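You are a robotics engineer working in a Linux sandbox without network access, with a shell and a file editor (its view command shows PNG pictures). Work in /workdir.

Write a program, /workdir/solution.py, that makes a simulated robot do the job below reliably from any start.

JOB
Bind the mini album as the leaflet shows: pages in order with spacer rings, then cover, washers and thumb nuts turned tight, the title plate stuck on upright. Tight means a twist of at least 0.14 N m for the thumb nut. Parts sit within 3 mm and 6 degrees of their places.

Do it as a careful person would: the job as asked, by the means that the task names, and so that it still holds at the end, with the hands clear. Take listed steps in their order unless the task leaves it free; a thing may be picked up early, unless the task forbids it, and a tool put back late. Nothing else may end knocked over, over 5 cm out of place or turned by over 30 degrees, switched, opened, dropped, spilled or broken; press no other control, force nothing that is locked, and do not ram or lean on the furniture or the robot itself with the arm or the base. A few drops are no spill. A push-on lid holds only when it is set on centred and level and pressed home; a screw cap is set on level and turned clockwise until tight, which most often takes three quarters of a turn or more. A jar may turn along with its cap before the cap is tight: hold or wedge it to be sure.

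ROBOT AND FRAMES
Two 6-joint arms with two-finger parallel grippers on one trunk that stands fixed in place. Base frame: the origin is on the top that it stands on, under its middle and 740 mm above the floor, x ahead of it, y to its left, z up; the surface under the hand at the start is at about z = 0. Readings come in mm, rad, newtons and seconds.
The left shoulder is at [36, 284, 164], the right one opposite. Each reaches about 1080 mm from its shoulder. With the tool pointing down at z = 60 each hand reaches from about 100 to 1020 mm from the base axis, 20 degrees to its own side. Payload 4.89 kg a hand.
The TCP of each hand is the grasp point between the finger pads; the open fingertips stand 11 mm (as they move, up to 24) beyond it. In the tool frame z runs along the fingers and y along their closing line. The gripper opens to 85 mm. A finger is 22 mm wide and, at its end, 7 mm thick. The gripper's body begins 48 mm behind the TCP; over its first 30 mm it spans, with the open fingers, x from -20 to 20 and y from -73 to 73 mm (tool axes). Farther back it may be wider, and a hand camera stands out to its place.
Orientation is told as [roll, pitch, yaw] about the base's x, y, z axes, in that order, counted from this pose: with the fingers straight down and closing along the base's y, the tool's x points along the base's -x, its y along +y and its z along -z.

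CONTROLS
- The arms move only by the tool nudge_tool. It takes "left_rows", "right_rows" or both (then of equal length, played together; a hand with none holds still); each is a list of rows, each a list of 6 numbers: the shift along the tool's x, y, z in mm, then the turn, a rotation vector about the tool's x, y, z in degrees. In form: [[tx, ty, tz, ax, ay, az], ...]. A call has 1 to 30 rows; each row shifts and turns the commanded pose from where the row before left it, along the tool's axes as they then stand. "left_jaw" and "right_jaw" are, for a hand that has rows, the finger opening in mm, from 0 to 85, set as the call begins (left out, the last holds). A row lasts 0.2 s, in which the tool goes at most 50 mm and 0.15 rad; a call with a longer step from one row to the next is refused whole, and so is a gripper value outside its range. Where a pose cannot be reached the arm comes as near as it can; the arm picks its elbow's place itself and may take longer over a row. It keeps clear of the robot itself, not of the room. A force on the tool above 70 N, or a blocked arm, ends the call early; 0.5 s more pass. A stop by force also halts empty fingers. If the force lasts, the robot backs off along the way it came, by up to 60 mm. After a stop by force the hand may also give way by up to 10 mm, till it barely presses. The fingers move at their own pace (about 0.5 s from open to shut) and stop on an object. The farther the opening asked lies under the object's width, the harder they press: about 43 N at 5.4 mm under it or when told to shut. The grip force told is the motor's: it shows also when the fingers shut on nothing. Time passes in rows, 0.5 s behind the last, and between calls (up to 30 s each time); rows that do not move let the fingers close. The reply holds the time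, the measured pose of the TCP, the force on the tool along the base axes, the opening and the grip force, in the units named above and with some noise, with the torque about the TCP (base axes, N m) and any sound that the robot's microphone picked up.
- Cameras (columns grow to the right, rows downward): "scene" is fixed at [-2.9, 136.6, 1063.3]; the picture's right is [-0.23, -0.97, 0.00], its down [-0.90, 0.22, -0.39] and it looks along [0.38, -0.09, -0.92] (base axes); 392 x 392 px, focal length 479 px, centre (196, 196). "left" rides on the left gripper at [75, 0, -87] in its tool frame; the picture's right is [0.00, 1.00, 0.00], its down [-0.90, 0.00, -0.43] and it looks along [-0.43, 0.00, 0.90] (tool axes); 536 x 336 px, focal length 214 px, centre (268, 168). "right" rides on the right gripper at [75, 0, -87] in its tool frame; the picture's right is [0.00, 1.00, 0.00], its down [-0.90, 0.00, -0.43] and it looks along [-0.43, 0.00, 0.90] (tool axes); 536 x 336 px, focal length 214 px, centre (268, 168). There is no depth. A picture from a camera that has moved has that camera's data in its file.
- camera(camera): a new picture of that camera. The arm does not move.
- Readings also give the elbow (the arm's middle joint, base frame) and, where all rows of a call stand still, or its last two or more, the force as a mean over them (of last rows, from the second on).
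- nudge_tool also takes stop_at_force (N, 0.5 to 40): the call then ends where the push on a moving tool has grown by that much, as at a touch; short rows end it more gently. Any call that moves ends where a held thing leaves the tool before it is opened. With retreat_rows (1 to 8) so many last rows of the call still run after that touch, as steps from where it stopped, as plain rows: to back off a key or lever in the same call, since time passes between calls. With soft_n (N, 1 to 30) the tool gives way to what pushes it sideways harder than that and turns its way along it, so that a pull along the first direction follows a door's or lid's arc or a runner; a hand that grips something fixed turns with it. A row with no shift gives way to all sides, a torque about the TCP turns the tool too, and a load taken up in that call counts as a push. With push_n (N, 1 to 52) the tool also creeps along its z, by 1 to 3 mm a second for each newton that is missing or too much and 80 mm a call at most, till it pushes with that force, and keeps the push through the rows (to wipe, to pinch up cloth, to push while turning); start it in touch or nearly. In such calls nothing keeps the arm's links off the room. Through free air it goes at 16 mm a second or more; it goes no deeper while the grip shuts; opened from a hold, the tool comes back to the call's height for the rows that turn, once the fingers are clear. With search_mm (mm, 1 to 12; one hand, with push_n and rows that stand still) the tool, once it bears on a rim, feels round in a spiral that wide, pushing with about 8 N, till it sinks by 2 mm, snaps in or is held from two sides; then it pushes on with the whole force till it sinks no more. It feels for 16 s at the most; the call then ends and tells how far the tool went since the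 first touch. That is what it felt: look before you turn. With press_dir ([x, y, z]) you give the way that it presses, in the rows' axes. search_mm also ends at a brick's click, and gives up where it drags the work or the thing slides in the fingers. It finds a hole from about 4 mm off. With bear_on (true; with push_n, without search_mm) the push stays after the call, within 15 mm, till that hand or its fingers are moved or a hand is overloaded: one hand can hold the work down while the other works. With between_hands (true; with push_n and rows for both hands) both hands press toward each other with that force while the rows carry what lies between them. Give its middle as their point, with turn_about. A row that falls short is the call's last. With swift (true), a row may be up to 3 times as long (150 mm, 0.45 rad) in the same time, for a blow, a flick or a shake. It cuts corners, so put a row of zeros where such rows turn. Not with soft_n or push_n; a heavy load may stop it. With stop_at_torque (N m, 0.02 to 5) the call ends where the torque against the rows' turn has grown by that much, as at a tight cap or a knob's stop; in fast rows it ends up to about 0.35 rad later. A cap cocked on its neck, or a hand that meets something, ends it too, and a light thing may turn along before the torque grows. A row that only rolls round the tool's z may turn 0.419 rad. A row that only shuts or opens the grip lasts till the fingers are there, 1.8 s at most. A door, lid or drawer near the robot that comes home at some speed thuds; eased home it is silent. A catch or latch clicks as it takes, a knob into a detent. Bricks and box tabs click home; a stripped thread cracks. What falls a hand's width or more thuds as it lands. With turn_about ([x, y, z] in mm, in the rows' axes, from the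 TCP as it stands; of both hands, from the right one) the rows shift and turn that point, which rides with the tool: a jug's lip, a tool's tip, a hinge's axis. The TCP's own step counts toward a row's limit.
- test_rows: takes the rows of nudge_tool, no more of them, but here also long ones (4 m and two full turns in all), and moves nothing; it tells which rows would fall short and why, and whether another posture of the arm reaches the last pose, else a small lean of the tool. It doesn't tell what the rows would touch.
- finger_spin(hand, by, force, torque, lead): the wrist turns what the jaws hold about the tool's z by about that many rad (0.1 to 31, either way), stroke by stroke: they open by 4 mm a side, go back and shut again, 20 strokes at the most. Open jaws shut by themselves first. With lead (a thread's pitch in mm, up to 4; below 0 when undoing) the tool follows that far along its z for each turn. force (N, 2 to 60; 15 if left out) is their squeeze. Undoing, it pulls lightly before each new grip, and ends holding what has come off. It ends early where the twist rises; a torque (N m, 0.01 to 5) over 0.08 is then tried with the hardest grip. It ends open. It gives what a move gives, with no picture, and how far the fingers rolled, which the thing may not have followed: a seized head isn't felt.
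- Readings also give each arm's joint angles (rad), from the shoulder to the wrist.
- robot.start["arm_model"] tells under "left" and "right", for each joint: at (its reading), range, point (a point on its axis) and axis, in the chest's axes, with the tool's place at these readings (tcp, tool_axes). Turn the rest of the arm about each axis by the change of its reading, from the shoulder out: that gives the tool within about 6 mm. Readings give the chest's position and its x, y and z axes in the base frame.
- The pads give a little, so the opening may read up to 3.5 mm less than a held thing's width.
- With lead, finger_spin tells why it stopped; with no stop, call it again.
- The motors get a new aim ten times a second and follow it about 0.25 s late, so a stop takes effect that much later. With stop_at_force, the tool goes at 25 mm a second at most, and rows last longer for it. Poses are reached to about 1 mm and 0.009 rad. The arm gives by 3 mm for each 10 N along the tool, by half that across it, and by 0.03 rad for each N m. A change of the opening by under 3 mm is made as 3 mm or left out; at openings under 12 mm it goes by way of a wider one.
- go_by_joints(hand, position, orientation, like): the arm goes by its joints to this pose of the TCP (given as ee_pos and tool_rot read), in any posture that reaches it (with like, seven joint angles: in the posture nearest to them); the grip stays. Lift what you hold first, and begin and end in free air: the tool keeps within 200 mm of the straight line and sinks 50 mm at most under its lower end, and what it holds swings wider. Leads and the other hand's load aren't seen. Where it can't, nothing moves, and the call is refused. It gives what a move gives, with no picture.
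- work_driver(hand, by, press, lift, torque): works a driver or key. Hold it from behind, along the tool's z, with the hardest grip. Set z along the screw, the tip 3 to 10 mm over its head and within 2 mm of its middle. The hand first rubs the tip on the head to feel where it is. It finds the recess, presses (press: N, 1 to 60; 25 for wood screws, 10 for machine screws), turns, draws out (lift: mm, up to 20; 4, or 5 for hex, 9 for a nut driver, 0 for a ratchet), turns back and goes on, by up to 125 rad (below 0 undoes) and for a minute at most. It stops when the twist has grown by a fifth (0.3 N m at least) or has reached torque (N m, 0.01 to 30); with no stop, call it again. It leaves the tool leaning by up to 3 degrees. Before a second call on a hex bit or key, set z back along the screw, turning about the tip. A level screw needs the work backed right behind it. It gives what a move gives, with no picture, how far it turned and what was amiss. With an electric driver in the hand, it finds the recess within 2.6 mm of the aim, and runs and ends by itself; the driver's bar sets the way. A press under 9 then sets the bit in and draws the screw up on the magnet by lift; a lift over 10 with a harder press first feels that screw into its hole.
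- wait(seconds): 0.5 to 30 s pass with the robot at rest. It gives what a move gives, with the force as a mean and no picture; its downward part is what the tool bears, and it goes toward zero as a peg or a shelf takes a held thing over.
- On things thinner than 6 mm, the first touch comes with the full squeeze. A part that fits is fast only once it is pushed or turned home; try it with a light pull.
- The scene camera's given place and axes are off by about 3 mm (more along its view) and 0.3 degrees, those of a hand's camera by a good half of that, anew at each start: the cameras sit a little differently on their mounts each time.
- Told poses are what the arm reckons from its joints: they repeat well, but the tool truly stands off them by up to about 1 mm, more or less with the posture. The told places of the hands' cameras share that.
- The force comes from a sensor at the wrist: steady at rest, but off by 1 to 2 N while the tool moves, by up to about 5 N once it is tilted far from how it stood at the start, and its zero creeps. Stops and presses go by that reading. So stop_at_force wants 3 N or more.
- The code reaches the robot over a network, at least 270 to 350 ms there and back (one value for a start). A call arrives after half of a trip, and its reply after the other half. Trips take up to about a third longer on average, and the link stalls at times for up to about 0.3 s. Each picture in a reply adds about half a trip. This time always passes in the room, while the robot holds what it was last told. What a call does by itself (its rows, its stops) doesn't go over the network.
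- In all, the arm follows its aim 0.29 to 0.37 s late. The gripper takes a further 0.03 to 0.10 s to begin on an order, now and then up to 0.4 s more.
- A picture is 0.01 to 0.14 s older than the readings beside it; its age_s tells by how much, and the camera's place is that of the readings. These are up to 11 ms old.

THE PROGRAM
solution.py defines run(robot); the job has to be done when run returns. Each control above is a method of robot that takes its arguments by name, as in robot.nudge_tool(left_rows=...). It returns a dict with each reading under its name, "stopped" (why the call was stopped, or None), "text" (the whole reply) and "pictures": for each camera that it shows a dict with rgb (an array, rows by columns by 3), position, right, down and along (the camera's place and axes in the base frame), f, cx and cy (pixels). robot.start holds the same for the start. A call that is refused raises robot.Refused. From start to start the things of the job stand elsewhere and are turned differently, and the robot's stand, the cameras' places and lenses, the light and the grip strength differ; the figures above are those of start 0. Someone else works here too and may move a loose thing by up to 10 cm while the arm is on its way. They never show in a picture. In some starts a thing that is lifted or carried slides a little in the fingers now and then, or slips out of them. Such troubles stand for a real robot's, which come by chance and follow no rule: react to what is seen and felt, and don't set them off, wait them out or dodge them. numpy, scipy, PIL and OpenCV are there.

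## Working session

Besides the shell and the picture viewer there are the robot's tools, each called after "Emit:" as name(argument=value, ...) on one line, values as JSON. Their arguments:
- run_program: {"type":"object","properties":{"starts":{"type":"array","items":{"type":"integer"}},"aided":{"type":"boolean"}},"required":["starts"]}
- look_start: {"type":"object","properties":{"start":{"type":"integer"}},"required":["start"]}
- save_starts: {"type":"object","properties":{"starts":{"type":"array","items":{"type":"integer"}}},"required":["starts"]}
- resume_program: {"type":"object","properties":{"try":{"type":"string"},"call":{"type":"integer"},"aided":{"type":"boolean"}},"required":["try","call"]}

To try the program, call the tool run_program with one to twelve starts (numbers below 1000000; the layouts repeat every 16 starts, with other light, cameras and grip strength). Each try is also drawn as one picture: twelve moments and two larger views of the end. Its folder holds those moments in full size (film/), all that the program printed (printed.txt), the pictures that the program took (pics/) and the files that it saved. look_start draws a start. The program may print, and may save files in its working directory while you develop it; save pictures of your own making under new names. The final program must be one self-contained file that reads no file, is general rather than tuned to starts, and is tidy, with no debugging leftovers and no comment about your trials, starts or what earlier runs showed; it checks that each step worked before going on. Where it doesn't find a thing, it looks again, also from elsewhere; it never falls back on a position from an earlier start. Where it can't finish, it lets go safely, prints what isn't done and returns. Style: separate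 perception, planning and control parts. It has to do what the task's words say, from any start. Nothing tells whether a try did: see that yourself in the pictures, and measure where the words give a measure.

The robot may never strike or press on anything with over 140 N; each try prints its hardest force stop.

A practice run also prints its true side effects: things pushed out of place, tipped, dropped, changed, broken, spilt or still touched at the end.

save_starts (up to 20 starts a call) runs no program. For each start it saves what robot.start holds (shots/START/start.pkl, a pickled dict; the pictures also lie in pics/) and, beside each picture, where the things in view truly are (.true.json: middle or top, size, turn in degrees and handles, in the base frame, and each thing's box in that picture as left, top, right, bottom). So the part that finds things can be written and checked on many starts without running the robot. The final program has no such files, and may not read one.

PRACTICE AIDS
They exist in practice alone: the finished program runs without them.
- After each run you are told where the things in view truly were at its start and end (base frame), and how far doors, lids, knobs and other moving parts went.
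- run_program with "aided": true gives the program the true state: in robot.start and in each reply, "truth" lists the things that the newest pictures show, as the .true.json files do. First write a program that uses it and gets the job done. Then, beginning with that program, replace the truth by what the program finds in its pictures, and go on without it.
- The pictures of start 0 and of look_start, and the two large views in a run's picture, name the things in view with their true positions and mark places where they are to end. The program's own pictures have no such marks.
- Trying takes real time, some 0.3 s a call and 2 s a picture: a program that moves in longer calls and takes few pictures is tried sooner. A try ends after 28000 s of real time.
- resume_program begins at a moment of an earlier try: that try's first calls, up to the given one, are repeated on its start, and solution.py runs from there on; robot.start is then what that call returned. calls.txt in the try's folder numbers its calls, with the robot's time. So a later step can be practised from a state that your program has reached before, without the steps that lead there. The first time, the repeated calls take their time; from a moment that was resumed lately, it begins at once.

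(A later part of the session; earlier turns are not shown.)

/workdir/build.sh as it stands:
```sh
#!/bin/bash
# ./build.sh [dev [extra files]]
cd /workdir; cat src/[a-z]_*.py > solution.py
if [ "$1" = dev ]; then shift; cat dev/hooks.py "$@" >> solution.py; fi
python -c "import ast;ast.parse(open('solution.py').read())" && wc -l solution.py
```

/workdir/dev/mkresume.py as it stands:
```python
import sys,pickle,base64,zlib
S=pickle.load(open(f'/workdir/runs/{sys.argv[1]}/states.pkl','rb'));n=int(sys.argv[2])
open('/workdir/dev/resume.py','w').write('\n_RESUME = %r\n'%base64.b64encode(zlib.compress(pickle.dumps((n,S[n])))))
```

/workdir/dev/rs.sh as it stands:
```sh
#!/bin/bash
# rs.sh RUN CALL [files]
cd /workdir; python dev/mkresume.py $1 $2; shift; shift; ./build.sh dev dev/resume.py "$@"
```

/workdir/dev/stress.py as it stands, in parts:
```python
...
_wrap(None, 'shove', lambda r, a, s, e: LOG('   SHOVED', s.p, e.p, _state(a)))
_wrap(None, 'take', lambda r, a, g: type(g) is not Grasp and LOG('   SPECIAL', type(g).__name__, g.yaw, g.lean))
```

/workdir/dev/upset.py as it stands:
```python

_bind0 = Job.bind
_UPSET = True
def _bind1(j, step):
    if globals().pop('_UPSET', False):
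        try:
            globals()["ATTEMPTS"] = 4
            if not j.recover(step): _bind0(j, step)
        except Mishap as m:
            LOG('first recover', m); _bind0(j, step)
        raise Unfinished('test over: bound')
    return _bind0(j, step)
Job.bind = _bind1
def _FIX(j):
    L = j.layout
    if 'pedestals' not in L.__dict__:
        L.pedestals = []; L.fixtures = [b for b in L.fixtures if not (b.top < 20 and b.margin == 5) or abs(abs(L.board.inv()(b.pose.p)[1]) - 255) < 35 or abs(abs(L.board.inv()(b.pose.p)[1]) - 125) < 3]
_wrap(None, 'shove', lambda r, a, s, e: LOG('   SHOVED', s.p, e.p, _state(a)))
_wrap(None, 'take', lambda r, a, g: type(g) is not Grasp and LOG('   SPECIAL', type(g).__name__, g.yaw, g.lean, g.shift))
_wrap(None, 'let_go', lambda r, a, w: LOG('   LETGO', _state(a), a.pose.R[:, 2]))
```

Emit:
resume_program(try="072_start1021", call=889, aided=true)

```text
start 1021: the program ran to its end; ended at 1833 s after 203 calls; force stops 0; side effects: none; picture: runs/075_start1021/film.png
truly, at the start (base frame, mm): album page middle [370.0, -270.0, 21.0], turned -90.0 degrees; spacer ring middle [257.0, 153.0, 12.0], turned 63.0 degrees; album page middle [265.0, 240.0, 21.0], turned -90.0 degrees; spacer ring middle [205.0, 198.0, 12.0], turned -176.0 degrees; spacer ring middle [139.0, 52.0, 4.0], turned 50.0 degrees; album page middle [470.0, 240.0, 21.0], turned -90.0 degrees; spacer ring middle [322.0, 308.0, 12.0], turned -13.0 degrees; spacer ring middle [354.0, -139.0, 12.0], turned 28.0 degrees; album page middle [265.0, -270.0, 21.0], turned -90.0 degrees; spacer ring middle [352.0, 88.0, 12.0], turned 78.0 degrees; spacer ring middle [390.0, -140.0, 12.0], turned 11.0 degrees; album front cover middle [471.0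, -270.0, 18.0], turned -90.0 degrees; title plate middle [370.0, 240.0, 19.0], turned -90.0 degrees; flower washer middle [460.0, 110.0, 18.0], turned -90.0 degrees; flower washer middle [460.0, -140.0, 18.0], turned -90.0 degrees; thumb nut middle [429.0, 153.0, 14.0], turned 67.0 degrees
truly, at the end (base frame, mm): album page middle [371.0, -13.0, 17.0], turned -90.0 degrees; album page middle [371.0, -14.0, 28.0], turned -90.0 degrees; album page middle [371.0, -13.0, 39.0], turned -90.0 degrees; spacer ring middle [322.0, 309.0, 12.0], turned -13.0 degrees; album page middle [371.0, -13.0, 50.0], turned -90.0 degrees; album front cover middle [471.0, -269.0, 18.0], turned -90.0 degrees; title plate middle [370.0, 241.0, 19.0], turned -90.0 degrees; flower washer middle [460.0, 111.0, 18.0], turned -90.0 degrees; flower washer middle [460.0, -139.0, 18.0], turned -90.0 degrees; thumb nut middle [429.0, 154.0, 14.0], turned 67.0 degrees; thumb nut middle [544.0, 228.0, 6.0], turned -174.0 degrees; album back cover middle [371.0, -13.0, 40.0], turned -90.0 degrees; album project board middle [355.0, -14.0, 8.0], turned -90.0 degrees; album leaflet middle [616.0, -15.0, 133.0], turned -90.0 degrees
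purple page at 44 mm: neither hand could get at it
purple page at 44 mm: it has to be laid down and taken anew
purple page at 44 mm: it has to be laid down and taken anew
Stopped: test over: bound
Not done: purple page at 44 mm; spacer ring on the left post at 47 mm; spacer ring on the right post at 47 mm; cover at 55 mm; washer on the left post at 59 mm; washer on the right post at 59 mm; thumb nut on the left post at 62 mm; thumb nut on the right post at 62 mm; title plate at 59 mm
```

```bash
cd /workdir && cut -c1-200 runs/075_start1021/log.txt | grep -v "stock\|seated" | head -50; dev/rs.sh 072_start1022 889 dev/upset.py
```

```text
[   0.0] == recover call 889 purple page at 44 mm
[1488.0]    LETGO l p[365.4 -13.2 147.5] aim[365.62 -13.41 147.1 ] yaw -89.7 F[-0.4, 0.0, -1.4] Tz 0.0 w 31.6 g 0.1 [-0. -0. -1.]
[1528.5] == bind call 921 purple page at 44 mm
[1572.2]    SHOVED [416.63 120.11  33.4 ] [443.6   19.67  33.4 ] r p[443.8  21.8  32.6] aim[443.02  22.42  33.24] yaw -75.1 F[-0.2, -0.3, 1.3] Tz 0.03 w 0.0 g 31.6
[1605.5] >> purple page at 44 mm: neither hand could get at it
[1605.5] == recover call 962 purple page at 44 mm
[1633.0]    again #21 purple page [462.19 -49.93  13.06] yaw 15.2 tilt 180 {'hole': 1.0, 'outline': 1.0} seen 1.0 moved [-0.68 -0.05  0.15] [('page', [464.0, -50.0, 13.0], -75.0, 180)]
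[1635.2]    again #22 purple page [462.15 -49.92  12.93] yaw 15.2 tilt 180 {'hole': 1.0, 'outline': 1.0} seen 2.0 moved [-0.04  0.01 -0.12] [('page', [464.0, -50.0, 13.0], -75.0, 180)]
[1643.6]    took purple page shift 0 l p[460.9 -50.1  30.4] aim[460.76 -50.2   29.99] yaw -74.9 F[-0.1, 0.3, -0.4] Tz 0.01 w 53.9 g 35.0 want [460.76 -50.2   29.99]
[1643.6]    SPECIAL CrossGrasp -74.83360939872374 0 0
[1643.6] >> purple page at 44 mm: it has to be laid down and taken anew
[1643.6] == recover call 985 purple page at 44 mm
[1658.0]    touch to 29.0 l p[262.5 -24.6  30.1] aim[262.83 -24.39  30.1 ] yaw -89.9 F[-0.6, -0.2, 0.1] Tz 0.01 w 53.9 g 34.5
[1662.5]    LETGO l p[262.3 -24.5  55.9] aim[262.67 -24.44  55.58] yaw -89.9 F[-1.2, 0.3, -1.3] Tz -0.01 w 61.7 g 0.1 [ 0.  0. -1.]
[1701.3] shift 30 [-0.11  1.03 -0.07]
[1708.0]    again #32 purple page [262.9  -24.27  13.24] yaw -0.5 tilt 180 {'hole': 1.0, 'outline': 1.0} seen 1.0 moved [ 0.3   0.13 -0.12] [('page', [264.0, -25.0, 13.0], -90.0, 180)]
[1711.2]    again #33 purple page [262.77 -24.43  13.56] yaw -0.4 tilt 180 {'hole': 1.0, 'outline': 1.0} seen 2.0 moved [-0.13 -0.16  0.32] [('page', [264.0, -25.0, 13.0], -90.0, 180)]
[1719.9]    took purple page shift 43.0 l p[261.9  28.8  30.7] aim[261.72  28.96  31.02] yaw 89.7 F[0.4, -0.1, 0.9] Tz -0.05 w 50.5 g 19.0 want [261.72  28.96  31.02]
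[1719.9]    SPECIAL CrossGrasp 89.57136919252883 -55 43.0
[1719.9] >> purple page at 44 mm: it has to be laid down and taken anew
[1719.9] == recover call 1030 purple page at 44 mm
[1735.9]    touch to 100.7 l p[262.6 -64.3 103.7] aim[262.92 -64.46 103.7 ] yaw 89.9 F[-1.8, 1.3, -0.7] Tz -0.25 w 50.5 g 18.6
[1740.5]    LETGO l p[263.1 -86.1 115.2] aim[262.92 -86.73 115.55] yaw 90.0 F[-1.7, 1.8, -1.3] Tz -0.22 w 61.1 g 0.2 [ 0.    0.89 -0.45]
[1782.8]    again #43 purple page [262.29 -55.36  13.67] yaw 179.2 tilt 0 {'hole': 1.0, 'outline': 1.0, 'photo': 1.0} seen 1.0 moved [0.11 0.13 0.31] [('page', [264.0, -56.0, 13.0], 89.0, 0)]
[1785.1]    again #44 purple page [262.22 -55.39  13.25] yaw 179.1 tilt 0 {'hole': 1.0, 'outline': 0.94, 'photo': 1.0} seen 1.8 moved [-0.07 -0.03 -0.42] [('page', [264.0, -56.0, 13.0], 89.0, 0)]
[1793.1]    took purple page shift 0.0 l p[268.1 -55.6  36.5] aim[268.22 -55.48  36.65] yaw 89.1 F[-0.9, 0.4, -0.4] Tz 0.02 w 23.9 g 40.1 want [268.22 -55.48  36.65]
[1799.9]    inhand #45 purple page [ 0.13 -0.12  0.  ] 0.01 {'outline': 0.98, 'hole': 0.75, 'photo': 1.0} 0.69 [371.25 -12.91  98.69] [('page', [371.0, -13.0, 99.0], -90.0, 0)]
[1803.5]    weigh 0.9
[1810.8]    touch to 88.7 l p[365.5 -13.6  91.9] aim[365.38 -13.49  91.9 ] yaw -89.7 F[-0.4, 0.7, 0.2] Tz 0.0 w 23.9 g 39.1
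[1815.8]    push 2.5 l p[365.3 -13.8  88.6] aim[365.38 -13.49  87.97] yaw -89.8 F[-0.9, 0.2, -0.8] Tz 0.01 w 23.9 g 40.1
[1824.1]    LETGO l p[365.2 -13.4  95.9] aim[365.37 -13.47  95.23] yaw -89.8 F[-1.4, -0.1, -0.4] Tz 0.0 w 31.9 g 0.0 [-0.  0. -1.]
[1830.2] >> Stopped: test over: bound
[1832.7] >> Not done: purple page at 44 mm; spacer ring on the left post at 47 mm; spacer ring on the right post at 47 mm; cover at 55 mm; washer on the left post at 59 mm; washer on the right post at
[1832.7] end, cpu 17.589257226
2146 solution.py
```

Emit:
resume_program(try="072_start1022", call=889, aided=true)

```text
start 1022: the program ran to its end; ended at 1834 s after 214 calls; force stops 0; side effects: none; picture: runs/076_start1022/film.png
truly, at the start (base frame, mm): album page middle [320.0, -170.0, 21.0], turned -90.0 degrees; spacer ring middle [262.0, 176.0, 12.0], turned -121.0 degrees; album page middle [215.0, 340.0, 21.0], turned -90.0 degrees; spacer ring middle [339.0, -80.0, 12.0], turned -57.0 degrees; spacer ring middle [301.0, -13.0, 12.0], turned -23.0 degrees; album page middle [420.0, 340.0, 21.0], turned -90.0 degrees; spacer ring middle [258.0, 11.0, 12.0], turned -109.0 degrees; spacer ring middle [160.0, -195.0, 12.0], turned 47.0 degrees; album page middle [215.0, -170.0, 21.0], turned -90.0 degrees; spacer ring middle [207.0, 86.0, 12.0], turned 122.0 degrees; spacer ring middle [525.0, -171.0, 4.0], turned -147.0 degrees; album front cover middle [421.0, -170.0, 18.0], turned -90.0 degrees; title plate middle [320.0, 340.0, 19.0], turned -90.0 degrees; flower washer middle [410.0, 210.0, 18.0], turned -90.0 degrees; flower washer middle [410.0, -40.0, 18.0], turned -90.0 degrees; thumb nut middle [371.0, 187.0, 14.0], turned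 -19.0 degrees
truly, at the end (base frame, mm): album page middle [321.0, 86.0, 17.0], turned -90.0 degrees; album page middle [321.0, 86.0, 28.0], turned -90.0 degrees; album page middle [321.0, 86.0, 39.0], turned -90.0 degrees; spacer ring middle [160.0, -195.0, 12.0], turned 47.0 degrees; album page middle [320.0, 86.0, 50.0], turned -90.0 degrees; spacer ring middle [525.0, -171.0, 4.0], turned -147.0 degrees; album front cover middle [421.0, -170.0, 18.0], turned -90.0 degrees; title plate middle [320.0, 340.0, 19.0], turned -90.0 degrees; flower washer middle [410.0, 210.0, 18.0], turned -90.0 degrees; flower washer middle [410.0, -40.0, 18.0], turned -90.0 degrees; thumb nut middle [371.0, 187.0, 14.0], turned -19.0 degrees; thumb nut middle [280.0, 264.0, 14.0], turned 84.0 degrees; album back cover middle [321.0, 86.0, 40.0], turned -90.0 degrees; album project board middle [305.0, 85.0, 8.0], turned -90.0 degrees; album leaflet middle [566.0, 85.0, 133.0], turned -90.0 degrees
purple page at 44 mm: neither hand could get at it
purple page at 44 mm: neither hand could get at it
purple page at 44 mm: it has to be laid down and taken anew
Stopped: test over: bound
Not done: purple page at 44 mm; spacer ring on the left post at 47 mm; spacer ring on the right post at 47 mm; cover at 55 mm; washer on the left post at 59 mm; washer on the right post at 59 mm; thumb nut on the left post at 62 mm; thumb nut on the right post at 62 mm; title plate at 59 mm
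```

```bash
cd /workdir && cut -c1-200 runs/076_start1022/log.txt | grep -v "stock\|seated" | head -50
```

```text
[   0.0] == recover call 889 purple page at 44 mm
[1479.6]    LETGO l p[316.   86.9 146.7] aim[316.27  86.52 146.92] yaw 89.8 F[-1.9, -0.1, -0.7] Tz 0.03 w 31.5 g 0.0 [ 0.  0. -1.]
[1518.3] == bind call 921 purple page at 44 mm
[1558.7]    SHOVED [392.7  147.91  35.01] [390.08 119.03  35.01] r p[389.9 122.   34.9] aim[390.26 122.01  34.99] yaw 84.9 F[1.1, 1.1, 0.9] Tz 0.0 w 0.0 g 29.6
[1593.2] >> purple page at 44 mm: neither hand could get at it
[1593.2] == recover call 962 purple page at 44 mm
[1654.4]    SHOVED [379.24 -21.14  33.48] [381.88   7.74  33.48] r p[382.3   4.7  33.3] aim[381.75   4.74  33.44] yaw 84.9 F[0.3, 1.1, 0.9] Tz 0.04 w 0.0 g 26.3
[1688.9] >> purple page at 44 mm: neither hand could get at it
[1688.9] == recover call 1017 purple page at 44 mm
[1714.4]    again #33 purple page [388.59  78.47  14.85] yaw -4.5 tilt 0 {'hole': 0.96, 'outline': 1.0, 'photo': 1.0} seen 0.9 moved [0.32 0.01 0.88] [('page', [387.0, 78.0, 13.0], -94.0, 0)]
[1716.8]    again #34 purple page [388.65  78.16  14.01] yaw -4.5 tilt 0 {'hole': 0.92, 'outline': 0.97, 'photo': 1.0} seen 1.7 moved [ 0.05 -0.32 -0.84] [('page', [387.0, 78.0, 13.0], -94.0, 0)]
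[1725.1]    took purple page shift 28.799999999999997 l p[385.  106.9  36.8] aim[384.91 107.34  37.41] yaw 85.6 F[-1.6, -0.6, 0.5] Tz 0.04 w 24.0 g 36.8 want [384.91 107.34  37.41]
[1725.1] >> purple page at 44 mm: it has to be laid down and taken anew
[1725.1] == recover call 1040 purple page at 44 mm
[1738.5]    touch to 34.3 l p[208.8 103.1  37.1] aim[209.14 103.74  37.1 ] yaw 90.2 F[-1.1, -0.5, 0.6] Tz 0.04 w 24.0 g 36.8
[1743.0]    LETGO l p[208.9 103.2  62.6] aim[209.05 103.55  62.52] yaw 90.2 F[-1.5, -0.6, -0.1] Tz 0.02 w 32.1 g 0.0 [-0. -0. -1.]
[1786.3]    again #44 purple page [214.89  75.04  14.51] yaw 0.0 tilt 0 {'hole': 1.0, 'outline': 0.97, 'photo': 1.0} seen 1.0 moved [-0.25  0.3   0.53] [('page', [214.0, 75.0, 13.0], -90.0, 0)]
[1788.7]    again #45 purple page [214.97  74.88  13.57] yaw 0.1 tilt 0 {'hole': 0.92, 'outline': 0.94, 'photo': 1.0} seen 1.8 moved [ 0.08 -0.16 -0.94] [('page', [214.0, 75.0, 13.0], -90.0, 0)]
[1796.9]    took purple page shift 0.0 l p[209.5  74.6  37. ] aim[208.97  74.88  36.97] yaw 90.1 F[-0.6, -0.8, 0.2] Tz 0.04 w 24.0 g 36.5 want [208.97  74.88  36.97]
[1799.1]    inhand #46 purple page [ 0.19  0.07 -0.  ] 0.04 {'hole': 0.75, 'outline': 0.93, 'photo': 1.0} 0.69 [322.01  85.76  98.53] [('page', [321.0, 86.0, 99.0], -90.0, 0)]
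[1802.9]    weigh -0.7
[1809.9]    touch to 89.2 l p[316.2  85.6  92.3] aim[315.87  86.01  92.3 ] yaw 90.0 F[-1.8, -0.7, 1.2] Tz 0.02 w 24.0 g 36.7
[1815.0]    push 2.5 l p[315.6  85.9  90.2] aim[315.87  86.01  89.58] yaw 90.3 F[-1.4, -2.1, 0.9] Tz -0.03 w 24.0 g 36.8
[1821.5]    touch to 70.6 l p[315.8  85.5  73.5] aim[315.87  86.01  73.5 ] yaw 90.4 F[-1.0, -0.8, 1.6] Tz 0.03 w 24.0 g 36.9
[1824.9]    LETGO l p[315.3  85.7  98.6] aim[315.75  85.95  98.52] yaw 90.4 F[-1.1, -1.1, -0.3] Tz 0.01 w 32.1 g 0.1 [-0.  0. -1.]
[1831.1] >> Stopped: test over: bound
[1833.7] >> Not done: purple page at 44 mm; spacer ring on the left post at 47 mm; spacer ring on the right post at 47 mm; cover at 55 mm; washer on the left post at 59 mm; washer on the right post at
[1833.7] end, cpu 7.930441231
```

```bash
cd /workdir && rm -rf src_076 && cp -r src src_076 && sed -i "s/type(g).__name__, g.yaw, g.lean))/type(g).__name__, round(g.yaw), g.lean, g.shift))/" dev/stress.py && ./build.sh dev dev/stress.py
```

```text
2170 solution.py
```

Emit:
run_program(starts=[1060,1061,1062,1063,1064,1065,1066,1067,1068,1069,1070,1071], aided=true)

```text
start 1060: the program ran to its end; ended at 1538 s after 958 calls; force stops 0; side effects: al page3 is still touched; picture: runs/077_start1060/film.png
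truly, at the start (base frame, mm): album page middle [370.0, -270.0, 21.0], turned -90.0 degrees; spacer ring middle [414.0, 169.0, 12.0], turned 121.0 degrees; spacer ring middle [234.0, 34.0, 12.0], turned -148.0 degrees; album page middle [265.0, 240.0, 21.0], turned -90.0 degrees; spacer ring middle [229.0, -180.0, 12.0], turned -154.0 degrees; spacer ring middle [307.0, -47.0, 12.0], turned 133.0 degrees; album page middle [470.0, 240.0, 21.0], turned -90.0 degrees; spacer ring middle [385.0, 91.0, 12.0], turned 97.0 degrees; spacer ring middle [224.0, 144.0, 12.0], turned 93.0 degrees; album page middle [265.0, -270.0, 21.0], turned -90.0 degrees; spacer ring middle [158.0, 101.0, 4.0], turned -82.0 degrees; spacer ring middle [249.0, -11.0, 12.0], turned 27.0 degrees; album front cover middle [471.0, -270.0, 18.0], turned -90.0 degrees; title plate middle [370.0, 240.0, 19.0], turned -90.0 degrees; flower washer middle [460.0, 110.0, 18.0], turned -90.0 degrees; flower washer middle [460.0, -140.0, 18.0], turned -90.0 degrees
truly, at the end (base frame, mm): album page middle [370.0, -15.0, 17.0], turned -90.0 degrees; spacer ring middle [391.0, 27.0, 41.0], turned 115.0 degrees; spacer ring middle [390.0, -57.0, 30.0], turned -149.0 degrees; album page middle [370.0, -15.0, 28.0], turned -90.0 degrees; spacer ring middle [390.0, -57.0, 41.0], turned -136.0 degrees; album page middle [370.0, -15.0, 39.0], turned -90.0 degrees; spacer ring middle [224.0, 144.0, 12.0], turned 93.0 degrees; album page middle [445.0, -56.0, 14.0], turned -93.0 degrees; spacer ring middle [158.0, 101.0, 4.0], turned -82.0 degrees; album front cover middle [471.0, -270.0, 18.0], turned -90.0 degrees; title plate middle [370.0, 240.0, 19.0], turned -90.0 degrees; flower washer middle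 [460.0, 110.0, 18.0], turned -90.0 degrees; flower washer middle [460.0, -140.0, 18.0], turned -90.0 degrees; thumb nut middle [470.0, 45.0, 14.0], turned -90.0 degrees; thumb nut middle [388.0, -109.0, 14.0], turned -39.0 degrees; album back cover middle [370.0, -15.0, 40.0], turned -91.0 degrees
Stopped: there is no place to set down the purple page
Stopped: there is no place to set down the purple page

start 1061: the program ran to its end; ended at 1154 s after 731 calls; force stops 0; side effects: none; picture: runs/077_start1061/film.png
truly, at the start (base frame, mm): album page middle [320.0, -170.0, 21.0], turned -90.0 degrees; spacer ring middle [132.0, 219.0, 8.0], turned 158.0 degrees; album page middle [215.0, 340.0, 21.0], turned -90.0 degrees; spacer ring middle [267.0, 297.0, 12.0], turned -49.0 degrees; album page middle [420.0, 340.0, 21.0], turned -90.0 degrees; spacer ring middle [295.0, 219.0, 12.0], turned 102.0 degrees; album page middle [215.0, -170.0, 21.0], turned -90.0 degrees; spacer ring middle [183.0, -72.0, 12.0], turned -43.0 degrees; album front cover middle [421.0, -170.0, 18.0], turned -90.0 degrees; title plate middle [320.0, 340.0, 19.0], turned -90.0 degrees; flower washer middle [410.0, 210.0, 18.0], turned -90.0 degrees; flower washer middle [410.0, -40.0, 18.0], turned -90.0 degrees; thumb nut middle [420.0, 145.0, 14.0], turned -90.0 degrees; thumb nut middle [399.0, 55.0, 14.0], turned -73.0 degrees; album leaflet middle [566.0, 85.0, 133.0], turned -90.0 degrees; purple t-shirt middle [283.0, 579.0, 32.0], its own corners (two of the hem, then the upper outer ends) [[204.0, 575.0, 1.0], [276.0, 583.0, 1.0], [332.0, 481.0, 1.0], [228.0, 656.0, 1.0]], the middle of its top edge [367.0, 557.0, 5.0], 20% lying open
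truly, at the end (base frame, mm): album page middle [320.0, 84.0, 17.0], turned -90.0 degrees; spacer ring middle [132.0, 219.0, 8.0], turned 158.0 degrees; album page middle [381.0, 47.0, 21.0], turned -79.0 degrees; spacer ring middle [156.0, 312.0, 12.0], turned -101.0 degrees; spacer ring middle [267.0, 297.0, 12.0], turned -49.0 degrees; album page middle [420.0, 340.0, 21.0], turned -90.0 degrees; spacer ring middle [147.0, 98.0, 12.0], turned -32.0 degrees; spacer ring middle [339.0, 43.0, 19.0], turned 102.0 degrees; album page middle [215.0, -170.0, 21.0], turned -90.0 degrees; spacer ring middle [340.0, 127.0, 19.0], turned 178.0 degrees; spacer ring middle [183.0, -72.0, 12.0], turned -43.0 degrees; album front cover middle [421.0, -170.0, 18.0], turned -90.0 degrees; title plate middle [320.0, 340.0, 19.0], turned -90.0 degrees; flower washer middle [410.0, 210.0, 18.0], turned -90.0 degrees; flower washer middle [410.0, -40.0, 18.0], turned -90.0 degrees; thumb nut middle [420.0, 145.0, 14.0], turned -90.0 degrees
Stopped: the green page at 23 mm couldn't be bound

start 1062: the program ran to its end; ended at 1043 s after 679 calls; force stops 0; side effects: none; picture: runs/077_start1062/film.png
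truly, at the start (base frame, mm): album page middle [370.0, -220.0, 21.0], turned -90.0 degrees; spacer ring middle [286.0, 35.0, 12.0], turned -72.0 degrees; spacer ring middle [202.0, -203.0, 12.0], turned 80.0 degrees; album page middle [265.0, 290.0, 21.0], turned -90.0 degrees; spacer ring middle [117.0, 123.0, 4.0], turned 16.0 degrees; spacer ring middle [213.0, -126.0, 12.0], turned -153.0 degrees; album page middle [470.0, 290.0, 21.0], turned -90.0 degrees; spacer ring middle [424.0, -37.0, 12.0], turned 150.0 degrees; spacer ring middle [393.0, 121.0, 12.0], turned 162.0 degrees; album page middle [265.0, -220.0, 21.0], turned -90.0 degrees; spacer ring middle [183.0, 81.0, 8.0], turned 6.0 degrees; spacer ring middle [338.0, 209.0, 12.0], turned -175.0 degrees; album front cover middle [471.0, -220.0, 18.0], turned -90.0 degrees; title plate middle [370.0, 290.0, 19.0], turned -90.0 degrees; flower washer middle [460.0, 160.0, 18.0], turned -90.0 degrees; flower washer middle [460.0, -90.0, 18.0], turned -90.0 degrees
truly, at the end (base frame, mm): album page middle [370.0, 34.0, 17.0], turned -90.0 degrees; spacer ring middle [286.0, 35.0, 12.0], turned -71.0 degrees; spacer ring middle [202.0, -203.0, 12.0], turned 80.0 degrees; album page middle [332.0, 22.0, 16.0], turned -90.0 degrees; spacer ring middle [117.0, 123.0, 4.0], turned 16.0 degrees; spacer ring middle [213.0, -126.0, 12.0], turned -153.0 degrees; album page middle [470.0, 290.0, 21.0], turned -90.0 degrees; spacer ring middle [390.0, 77.0, 19.0], turned 152.0 degrees; spacer ring middle [390.0, -7.0, 19.0], turned 102.0 degrees; album page middle [265.0, -220.0, 21.0], turned -90.0 degrees; spacer ring middle [183.0, 81.0, 8.0], turned 6.0 degrees; spacer ring middle [338.0, 209.0,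 12.0], turned -175.0 degrees; album front cover middle [471.0, -220.0, 18.0], turned -90.0 degrees; title plate middle [370.0, 290.0, 19.0], turned -90.0 degrees; flower washer middle [460.0, 160.0, 18.0], turned -90.0 degrees; flower washer middle [460.0, -90.0, 18.0], turned -90.0 degrees
Stopped: the green page at 23 mm couldn't be bound

start 1063: the program ran to its end; ended at 571 s after 401 calls; force stops 0; side effects: none; picture: runs/077_start1063/film.png
truly, at the start (base frame, mm): album page middle [370.0, -270.0, 21.0], turned -90.0 degrees; spacer ring middle [280.0, -105.0, 12.0], turned 92.0 degrees; spacer ring middle [198.0, -89.0, 12.0], turned -112.0 degrees; album page middle [265.0, 240.0, 21.0], turned -90.0 degrees; spacer ring middle [414.0, 250.0, 12.0], turned 118.0 degrees; spacer ring middle [282.0, -13.0, 12.0], turned 85.0 degrees; album page middle [470.0, 240.0, 21.0], turned -90.0 degrees; spacer ring middle [426.0, 340.0, 4.0], turned -175.0 degrees; spacer ring middle [289.0, -66.0, 12.0], turned -109.0 degrees; album page middle [265.0, -270.0, 21.0], turned -90.0 degrees; spacer ring middle [327.0, 339.0, 4.0], turned 91.0 degrees; spacer ring middle [341.0, 84.0, 12.0], turned 81.0 degrees; album front cover middle [471.0, -270.0, 18.0], turned -90.0 degrees; title plate middle [370.0, 240.0, 19.0], turned -90.0 degrees; flower washer middle [460.0, 110.0, 18.0], turned -90.0 degrees; flower washer middle [460.0, -140.0, 18.0], turned -90.0 degrees
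truly, at the end (base frame, mm): album page middle [429.0, 9.0, 19.0], turned -115.0 degrees; spacer ring middle [280.0, -105.0, 12.0], turned 92.0 degrees; spacer ring middle [198.0, -89.0, 12.0], turned -112.0 degrees; album page middle [265.0, 240.0, 21.0], turned -90.0 degrees; spacer ring middle [414.0, 250.0, 12.0], turned 118.0 degrees; spacer ring middle [282.0, -13.0, 12.0], turned 85.0 degrees; album page middle [470.0, 240.0, 21.0], turned -90.0 degrees; spacer ring middle [426.0, 340.0, 4.0], turned -175.0 degrees; spacer ring middle [289.0, -66.0, 12.0], turned -109.0 degrees; album page middle [265.0, -270.0, 21.0], turned -90.0 degrees; spacer ring middle [327.0, 339.0, 4.0], turned 91.0 degrees; spacer ring middle [341.0, 84.0, 12.0], turned 81.0 degrees; album front cover middle [471.0, -270.0, 18.0], turned -90.0 degrees; title plate middle [370.0, 240.0, 19.0], turned -90.0 degrees; flower washer middle [460.0, 110.0, 18.0], turned -90.0 degrees; flower washer middle [460.0, -140.0, 18.0], turned -90.0 degrees
Stopped: the orange page at 12 mm couldn't be bound

start 1064: the program ran to its end; ended at 1173 s after 756 calls; force stops 0; side effects: none; picture: runs/077_start1064/film.png
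truly, at the start (base frame, mm): album page middle [320.0, -170.0, 21.0], turned -90.0 degrees; spacer ring middle [242.0, 73.0, 12.0], turned -72.0 degrees; album page middle [215.0, 340.0, 21.0], turned -90.0 degrees; spacer ring middle [436.0, -1.0, 12.0], turned 177.0 degrees; spacer ring middle [197.0, 258.0, 12.0], turned -87.0 degrees; album page middle [420.0, 340.0, 21.0], turned -90.0 degrees; spacer ring middle [152.0, 106.0, 12.0], turned -177.0 degrees; spacer ring middle [344.0, 185.0, 12.0], turned -93.0 degrees; album page middle [215.0, -170.0, 21.0], turned -90.0 degrees; spacer ring middle [264.0, 218.0, 12.0], turned 46.0 degrees; spacer ring middle [392.0, 88.0, 12.0], turned -16.0 degrees; album front cover middle [421.0, -170.0, 18.0], turned -90.0 degrees; title plate middle [320.0, 340.0, 19.0], turned -90.0 degrees; flower washer middle [410.0, 210.0, 18.0], turned -90.0 degrees; flower washer middle [410.0, -40.0, 18.0], turned -90.0 degrees; thumb nut middle [389.0, 249.0, 14.0], turned -90.0 degrees
truly, at the end (base frame, mm): album page middle [320.0, 86.0, 17.0], turned -90.0 degrees; spacer ring middle [90.0, -5.0, 4.0], turned 59.0 degrees; album page middle [320.0, 86.0, 28.0], turned -90.0 degrees; spacer ring middle [339.0, 44.0, 30.0], turned 177.0 degrees; spacer ring middle [197.0, 258.0, 12.0], turned -87.0 degrees; album page middle [361.0, 28.0, 35.0], turned -86.0 degrees; spacer ring middle [152.0, 106.0, 12.0], turned -177.0 degrees; spacer ring middle [340.0, 128.0, 30.0], turned -94.0 degrees; album page middle [215.0, -170.0, 21.0], turned -90.0 degrees; spacer ring middle [264.0, 218.0, 12.0], turned 46.0 degrees; album front cover middle [421.0, -170.0, 18.0], turned -90.0 degrees; title plate middle [320.0,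 340.0, 19.0], turned -90.0 degrees; flower washer middle [411.0, 210.0, 18.0], turned -90.0 degrees; flower washer middle [410.0, -40.0, 18.0], turned -90.0 degrees; thumb nut middle [389.0, 249.0, 14.0], turned -90.0 degrees; thumb nut middle [150.0, -116.0, 14.0], turned -86.0 degrees
Stopped: no loose yellow page is to be seen

start 1065: the program ran to its end; ended at 1280 s after 775 calls; force stops 0; side effects: none; picture: runs/077_start1065/film.png
truly, at the start (base frame, mm): album page middle [320.0, -220.0, 21.0], turned -90.0 degrees; spacer ring middle [338.0, -106.0, 12.0], turned -132.0 degrees; spacer ring middle [131.0, 28.0, 8.0], turned -90.0 degrees; album page middle [215.0, 290.0, 21.0], turned -90.0 degrees; spacer ring middle [202.0, 202.0, 12.0], turned -124.0 degrees; spacer ring middle [172.0, 35.0, 12.0], turned -47.0 degrees; album page middle [420.0, 290.0, 21.0], turned -90.0 degrees; spacer ring middle [273.0, -102.0, 12.0], turned -175.0 degrees; spacer ring middle [121.0, -37.0, 4.0], turned 74.0 degrees; album page middle [215.0, -220.0, 21.0], turned -90.0 degrees; spacer ring middle [523.0, 329.0, 4.0], turned -119.0 degrees; spacer ring middle [294.0, 237.0, 12.0], turned 35.0 degrees; album front cover middle [421.0, -220.0, 18.0], turned -90.0 degrees; title plate middle [320.0, 290.0, 19.0], turned -90.0 degrees; flower washer middle [410.0, 160.0, 18.0], turned -90.0 degrees; flower washer middle [410.0, -90.0, 18.0], turned -90.0 degrees
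truly, at the end (base frame, mm): album page middle [320.0, 34.0, 17.0], turned -90.0 degrees; spacer ring middle [340.0, 76.0, 19.0], turned -131.0 degrees; spacer ring middle [131.0, 28.0, 8.0], turned -90.0 degrees; album page middle [288.0, -33.0, 16.0], turned -49.0 degrees; spacer ring middle [202.0, 202.0, 12.0], turned -125.0 degrees; spacer ring middle [172.0, 35.0, 12.0], turned -47.0 degrees; album page middle [420.0, 290.0, 21.0], turned -90.0 degrees; spacer ring middle [340.0, -7.0, 19.0], turned -178.0 degrees; spacer ring middle [121.0, -37.0, 4.0], turned 74.0 degrees; album page middle [215.0, -220.0, 21.0], turned -90.0 degrees; spacer ring middle [523.0, 329.0, 4.0], turned -119.0 degrees; spacer ring middle [294.0, 237.0, 12.0], turned 35.0 degrees; album front cover middle [421.0, -220.0, 18.0], turned -90.0 degrees; title plate middle [320.0, 290.0, 19.0], turned -90.0 degrees; flower washer middle [410.0, 160.0, 18.0], turned -90.0 degrees; flower washer middle [410.0, -90.0, 18.0], turned -90.0 degrees
Stopped: the green page at 23 mm couldn't be bound

start 1066: the program ran to its end; ended at 713 s after 489 calls; force stops 0; side effects: none; picture: runs/077_start1066/film.png
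truly, at the start (base frame, mm): album page middle [370.0, -170.0, 21.0], turned -90.0 degrees; spacer ring middle [175.0, -15.0, 4.0], turned -7.0 degrees; spacer ring middle [200.0, 131.0, 12.0], turned 75.0 degrees; album page middle [265.0, 340.0, 21.0], turned -90.0 degrees; spacer ring middle [274.0, 31.0, 12.0], turned -16.0 degrees; album page middle [470.0, 340.0, 21.0], turned -90.0 degrees; spacer ring middle [368.0, 262.0, 12.0], turned -67.0 degrees; album page middle [265.0, -170.0, 21.0], turned -90.0 degrees; spacer ring middle [210.0, 79.0, 12.0], turned 86.0 degrees; spacer ring middle [233.0, 119.0, 12.0], turned 168.0 degrees; album front cover middle [471.0, -170.0, 18.0], turned -90.0 degrees; title plate middle [370.0, 340.0, 19.0], turned -90.0 degrees; flower washer middle [460.0, 210.0, 18.0], turned -90.0 degrees; flower washer middle [460.0, -40.0, 18.0], turned -90.0 degrees; thumb nut middle [470.0, 145.0, 14.0], turned -90.0 degrees; thumb nut middle [273.0, -76.0, 14.0], turned 144.0 degrees
truly, at the end (base frame, mm): album page middle [332.0, 150.0, 16.0], turned -103.0 degrees; spacer ring middle [175.0, -15.0, 4.0], turned -7.0 degrees; spacer ring middle [200.0, 131.0, 12.0], turned 75.0 degrees; album page middle [265.0, 340.0, 21.0], turned -90.0 degrees; spacer ring middle [390.0, -80.0, 12.0], turned 72.0 degrees; spacer ring middle [274.0, 31.0, 12.0], turned -16.0 degrees; album page middle [470.0, 340.0, 21.0], turned -90.0 degrees; spacer ring middle [368.0, 262.0, 12.0], turned -67.0 degrees; album page middle [265.0, -170.0, 21.0], turned -90.0 degrees; spacer ring middle [210.0, 79.0, 12.0], turned 86.0 degrees; spacer ring middle [233.0, 119.0, 12.0], turned 168.0 degrees; album front cover middle [471.0, -170.0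, 18.0], turned -90.0 degrees; title plate middle [370.0, 340.0, 19.0], turned -90.0 degrees; flower washer middle [460.0, 210.0, 18.0], turned -90.0 degrees; flower washer middle [460.0, -40.0, 18.0], turned -90.0 degrees; thumb nut middle [470.0, 145.0, 14.0], turned -90.0 degrees
Stopped: the orange page at 12 mm couldn't be bound

start 1067: the program ran to its end; ended at 1005 s after 630 calls; force stops 1, the hardest at 70 N; side effects: none; picture: runs/077_start1067/film.png
truly, at the start (base frame, mm): album page middle [320.0, -220.0, 21.0], turned -90.0 degrees; spacer ring middle [146.0, 193.0, 12.0], turned -17.0 degrees; spacer ring middle [317.0, -62.0, 12.0], turned -75.0 degrees; album page middle [215.0, 290.0, 21.0], turned -90.0 degrees; spacer ring middle [236.0, 192.0, 12.0], turned 95.0 degrees; spacer ring middle [337.0, -108.0, 12.0], turned -15.0 degrees; album page middle [420.0, 290.0, 21.0], turned -90.0 degrees; spacer ring middle [298.0, 202.0, 12.0], turned -96.0 degrees; spacer ring middle [492.0, -221.0, 4.0], turned -17.0 degrees; album page middle [215.0, -220.0, 21.0], turned -90.0 degrees; spacer ring middle [346.0, 124.0, 12.0], turned 26.0 degrees; album front cover middle [421.0, -220.0, 18.0], turned -90.0 degrees; title plate middle [320.0, 290.0, 19.0], turned -90.0 degrees; flower washer middle [410.0, 160.0, 18.0], turned -90.0 degrees; flower washer middle [410.0, -90.0, 18.0], turned -90.0 degrees; thumb nut middle [420.0, 95.0, 14.0], turned -90.0 degrees
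truly, at the end (base frame, mm): album page middle [320.0, 34.0, 17.0], turned -90.0 degrees; spacer ring middle [146.0, 193.0, 12.0], turned -17.0 degrees; spacer ring middle [341.0, -8.0, 19.0], turned -90.0 degrees; album page middle [339.0, 125.0, 46.0], turned -90.0 degrees; spacer ring middle [236.0, 192.0, 12.0], turned 95.0 degrees; spacer ring middle [337.0, -108.0, 12.0], turned -15.0 degrees; album page middle [420.0, 290.0, 21.0], turned -90.0 degrees; spacer ring middle [298.0, 202.0, 12.0], turned -96.0 degrees; spacer ring middle [492.0, -221.0, 4.0], turned -17.0 degrees; album page middle [215.0, -220.0, 21.0], turned -90.0 degrees; spacer ring middle [340.0, 76.0, 19.0], turned -19.0 degrees; album front cover middle [421.0, -220.0, 18.0], turned -90.0 degrees; title plate middle [320.0, 290.0, 19.0], turned -90.0 degrees; flower washer middle [410.0, 160.0, 18.0], turned -90.0 degrees; flower washer middle [410.0, -90.0, 18.0], turned -90.0 degrees; thumb nut middle [420.0, 95.0, 14.0], turned -90.0 degrees
Stopped: no loose green page is to be seen

start 1068: the program ran to its end; ended at 1986 s after 1273 calls; force stops 0; side effects: none; picture: runs/077_start1068/film.png
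truly, at the start (base frame, mm): album page middle [320.0, -170.0, 21.0], turned -90.0 degrees; spacer ring middle [395.0, 20.0, 12.0], turned -35.0 degrees; spacer ring middle [281.0, -43.0, 12.0], turned 116.0 degrees; album page middle [215.0, 340.0, 21.0], turned -90.0 degrees; spacer ring middle [298.0, 289.0, 12.0], turned 45.0 degrees; spacer ring middle [253.0, -79.0, 12.0], turned 57.0 degrees; album page middle [420.0, 340.0, 21.0], turned -90.0 degrees; spacer ring middle [184.0, 80.0, 12.0], turned 98.0 degrees; spacer ring middle [311.0, 180.0, 12.0], turned 166.0 degrees; album page middle [215.0, -170.0, 21.0], turned -90.0 degrees; spacer ring middle [231.0, 49.0, 12.0], turned -127.0 degrees; spacer ring middle [149.0, 177.0, 12.0], turned -132.0 degrees; album front cover middle [421.0, -170.0, 18.0], turned -90.0 degrees; title plate middle [320.0, 340.0, 19.0], turned -90.0 degrees; flower washer middle [410.0, 210.0, 18.0], turned -90.0 degrees; flower washer middle [410.0, -40.0, 18.0], turned -90.0 degrees
truly, at the end (base frame, mm): album page middle [320.0, 86.0, 17.0], turned -90.0 degrees; spacer ring middle [340.0, 43.0, 30.0], turned 118.0 degrees; album page middle [320.0, 85.0, 28.0], turned -89.0 degrees; spacer ring middle [298.0, 289.0, 12.0], turned 45.0 degrees; spacer ring middle [253.0, -79.0, 12.0], turned 57.0 degrees; album page middle [348.0, -10.0, 45.0], turned -79.0 degrees; spacer ring middle [184.0, 80.0, 12.0], turned 98.0 degrees; album page middle [215.0, -170.0, 21.0], turned -90.0 degrees; spacer ring middle [339.0, 127.0, 30.0], turned -119.0 degrees; spacer ring middle [149.0, 177.0, 12.0], turned -132.0 degrees; album front cover middle [421.0, -170.0, 18.0], turned -90.0 degrees; title plate middle [320.0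, 340.0, 19.0], turned -90.0 degrees; flower washer middle [410.0, 210.0, 18.0], turned -90.0 degrees; flower washer middle [410.0, -40.0, 18.0], turned -90.0 degrees; thumb nut middle [420.0, 145.0, 14.0], turned -90.0 degrees; thumb nut middle [294.0, 217.0, 14.0], turned 125.0 degrees
Stopped: no loose yellow page is to be seen

start 1069: the program ran to its end; ended at 1571 s after 957 calls; force stops 0; side effects: al board is still touched; al cover is still touched; picture: runs/077_start1069/film.png
truly, at the start (base frame, mm): album page middle [370.0, -270.0, 21.0], turned -90.0 degrees; spacer ring middle [257.0, 153.0, 12.0], turned 63.0 degrees; spacer ring middle [101.0, 77.0, 4.0], turned -30.0 degrees; album page middle [265.0, 240.0, 21.0], turned -90.0 degrees; spacer ring middle [205.0, 198.0, 12.0], turned -176.0 degrees; spacer ring middle [139.0, 52.0, 4.0], turned 50.0 degrees; album page middle [470.0, 240.0, 21.0], turned -90.0 degrees; spacer ring middle [322.0, 308.0, 12.0], turned -13.0 degrees; spacer ring middle [354.0, -139.0, 12.0], turned 28.0 degrees; album page middle [265.0, -270.0, 21.0], turned -90.0 degrees; spacer ring middle [352.0, 88.0, 12.0], turned 78.0 degrees; spacer ring middle [390.0, -140.0, 12.0], turned 11.0 degrees; album front cover middle [471.0, -270.0, 18.0], turned -90.0 degrees; title plate middle [370.0, 240.0, 19.0], turned -90.0 degrees; flower washer middle [460.0, 110.0, 18.0], turned -90.0 degrees; flower washer middle [460.0, -140.0, 18.0], turned -90.0 degrees
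truly, at the end (base frame, mm): album page middle [370.0, -15.0, 17.0], turned -90.0 degrees; spacer ring middle [390.0, 27.0, 52.0], turned -31.0 degrees; album page middle [371.0, -15.0, 28.0], turned -90.0 degrees; album page middle [371.0, -15.0, 39.0], turned -90.0 degrees; spacer ring middle [391.0, -57.0, 52.0], turned -88.0 degrees; album page middle [370.0, -15.0, 50.0], turned -90.0 degrees; album front cover middle [289.0, -49.0, 10.0], turned -87.0 degrees; title plate middle [370.0, 240.0, 19.0], turned -90.0 degrees; flower washer middle [460.0, 110.0, 18.0], turned -90.0 degrees; flower washer middle [460.0, -140.0, 18.0], turned -90.0 degrees; thumb nut middle [429.0, 153.0, 14.0], turned 67.0 degrees; thumb nut middle [544.0, 228.0, 6.0], turned -174.0 degrees; album project board middle [355.0, -15.0, 8.0], turned -90.0 degrees; album back cover middle [371.0, -15.0, 40.0], turned -90.0 degrees; album leaflet middle [616.0, -15.0, 133.0], turned -90.0 degrees; cotton napkin middle [354.0, -488.0, 23.0], its own corners [[360.0, -498.0, 1.0], [314.0, -585.0, 1.0], [379.0, -514.0, 1.0], [401.0, -366.0, 1.0]], 21% lying open
Stopped: there is no place to set down the cover
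Stopped: there is no place to set down the cover

start 1070: the program ran to its end; ended at 1856 s after 1192 calls; force stops 0; side effects: none; picture: runs/077_start1070/film.png
truly, at the start (base frame, mm): album page middle [320.0, -170.0, 21.0], turned -90.0 degrees; album page middle [215.0, 340.0, 21.0], turned -90.0 degrees; spacer ring middle [339.0, -80.0, 12.0], turned -57.0 degrees; spacer ring middle [301.0, -13.0, 12.0], turned -23.0 degrees; album page middle [420.0, 340.0, 21.0], turned -90.0 degrees; album page middle [215.0, -170.0, 21.0], turned -90.0 degrees; spacer ring middle [526.0, -171.0, 4.0], turned -147.0 degrees; album front cover middle [421.0, -170.0, 18.0], turned -90.0 degrees; flower washer middle [410.0, 210.0, 18.0], turned -90.0 degrees; flower washer middle [410.0, -40.0, 18.0], turned -90.0 degrees; album leaflet middle [566.0, 85.0, 133.0], turned -90.0 degrees; cotton napkin middle [304.0, -388.0, 23.0], its own corners [[310.0, -398.0, 1.0], [264.0, -484.0, 1.0], [329.0, -414.0, 1.0], [351.0, -266.0, 1.0]], 21% lying open; album back cover middle [320.0, 85.0, 40.0], turned -90.0 degrees; album project board middle [305.0, 85.0, 8.0], turned -90.0 degrees
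truly, at the end (base frame, mm): album page middle [320.0, 86.0, 17.0], turned -90.0 degrees; album page middle [320.0, 86.0, 28.0], turned -90.0 degrees; album page middle [320.0, 86.0, 39.0], turned -90.0 degrees; album page middle [320.0, 86.0, 50.0], turned -90.0 degrees; album front cover middle [320.0, 86.0, 57.0], turned -90.0 degrees; title plate middle [320.0, 341.0, 19.0], turned -90.0 degrees; flower washer middle [410.0, 211.0, 18.0], turned -90.0 degrees; flower washer middle [410.0, -39.0, 18.0], turned -90.0 degrees; thumb nut middle [371.0, 188.0, 14.0], turned -19.0 degrees; thumb nut middle [280.0, 265.0, 14.0], turned 84.0 degrees; album back cover middle [320.0, 86.0, 40.0], turned -90.0 degrees; album project board middle [305.0, 86.0, 8.0], turned -90.0 degrees; album leaflet middle [566.0, 85.0, 133.0], turned -90.0 degrees
Stopped: test over

start 1071: the program ran to its end; ended at 746 s after 463 calls; force stops 0; side effects: none; picture: runs/077_start1071/film.png
truly, at the start (base frame, mm): album page middle [370.0, -170.0, 21.0], turned -90.0 degrees; spacer ring middle [342.0, -32.0, 12.0], turned -31.0 degrees; spacer ring middle [319.0, 331.0, 12.0], turned -145.0 degrees; album page middle [265.0, 340.0, 21.0], turned -90.0 degrees; spacer ring middle [376.0, 173.0, 12.0], turned -121.0 degrees; spacer ring middle [352.0, 238.0, 12.0], turned -140.0 degrees; album page middle [470.0, 340.0, 21.0], turned -90.0 degrees; spacer ring middle [209.0, 210.0, 12.0], turned 51.0 degrees; spacer ring middle [185.0, 276.0, 8.0], turned -161.0 degrees; album page middle [265.0, -170.0, 21.0], turned -90.0 degrees; spacer ring middle [117.0, 181.0, 4.0], turned -28.0 degrees; spacer ring middle [144.0, 7.0, 4.0], turned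 -129.0 degrees; album front cover middle [471.0, -170.0, 18.0], turned -90.0 degrees; title plate middle [370.0, 340.0, 19.0], turned -90.0 degrees; flower washer middle [460.0, 210.0, 18.0], turned -90.0 degrees; flower washer middle [460.0, -40.0, 18.0], turned -90.0 degrees
truly, at the end (base frame, mm): album page middle [429.0, 98.0, 27.0], turned 29.0 degrees; spacer ring middle [457.0, 134.0, 36.0], turned 92.0 degrees; spacer ring middle [319.0, 331.0, 12.0], turned -145.0 degrees; album page middle [420.0, 158.0, 27.0], turned -59.0 degrees; spacer ring middle [384.0, 93.0, 36.0], turned -86.0 degrees; spacer ring middle [352.0, 238.0, 12.0], turned -139.0 degrees; album page middle [470.0, 340.0, 21.0], turned -90.0 degrees; spacer ring middle [209.0, 210.0, 12.0], turned 51.0 degrees; spacer ring middle [185.0, 276.0, 8.0], turned -160.0 degrees; album page middle [265.0, -170.0, 21.0], turned -90.0 degrees; spacer ring middle [117.0, 181.0, 4.0], turned -28.0 degrees; spacer ring middle [144.0, 7.0, 4.0], turned -129.0 degrees; album front cover middle [471.0, -170.0, 18.0], turned -90.0 degrees; title plate middle [370.0, 340.0, 19.0], turned -90.0 degrees; flower washer middle [460.0, 210.0, 18.0], turned -90.0 degrees; flower washer middle [460.0, -40.0, 18.0], turned -90.0 degrees
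Stopped: no loose green page is to be seen
```

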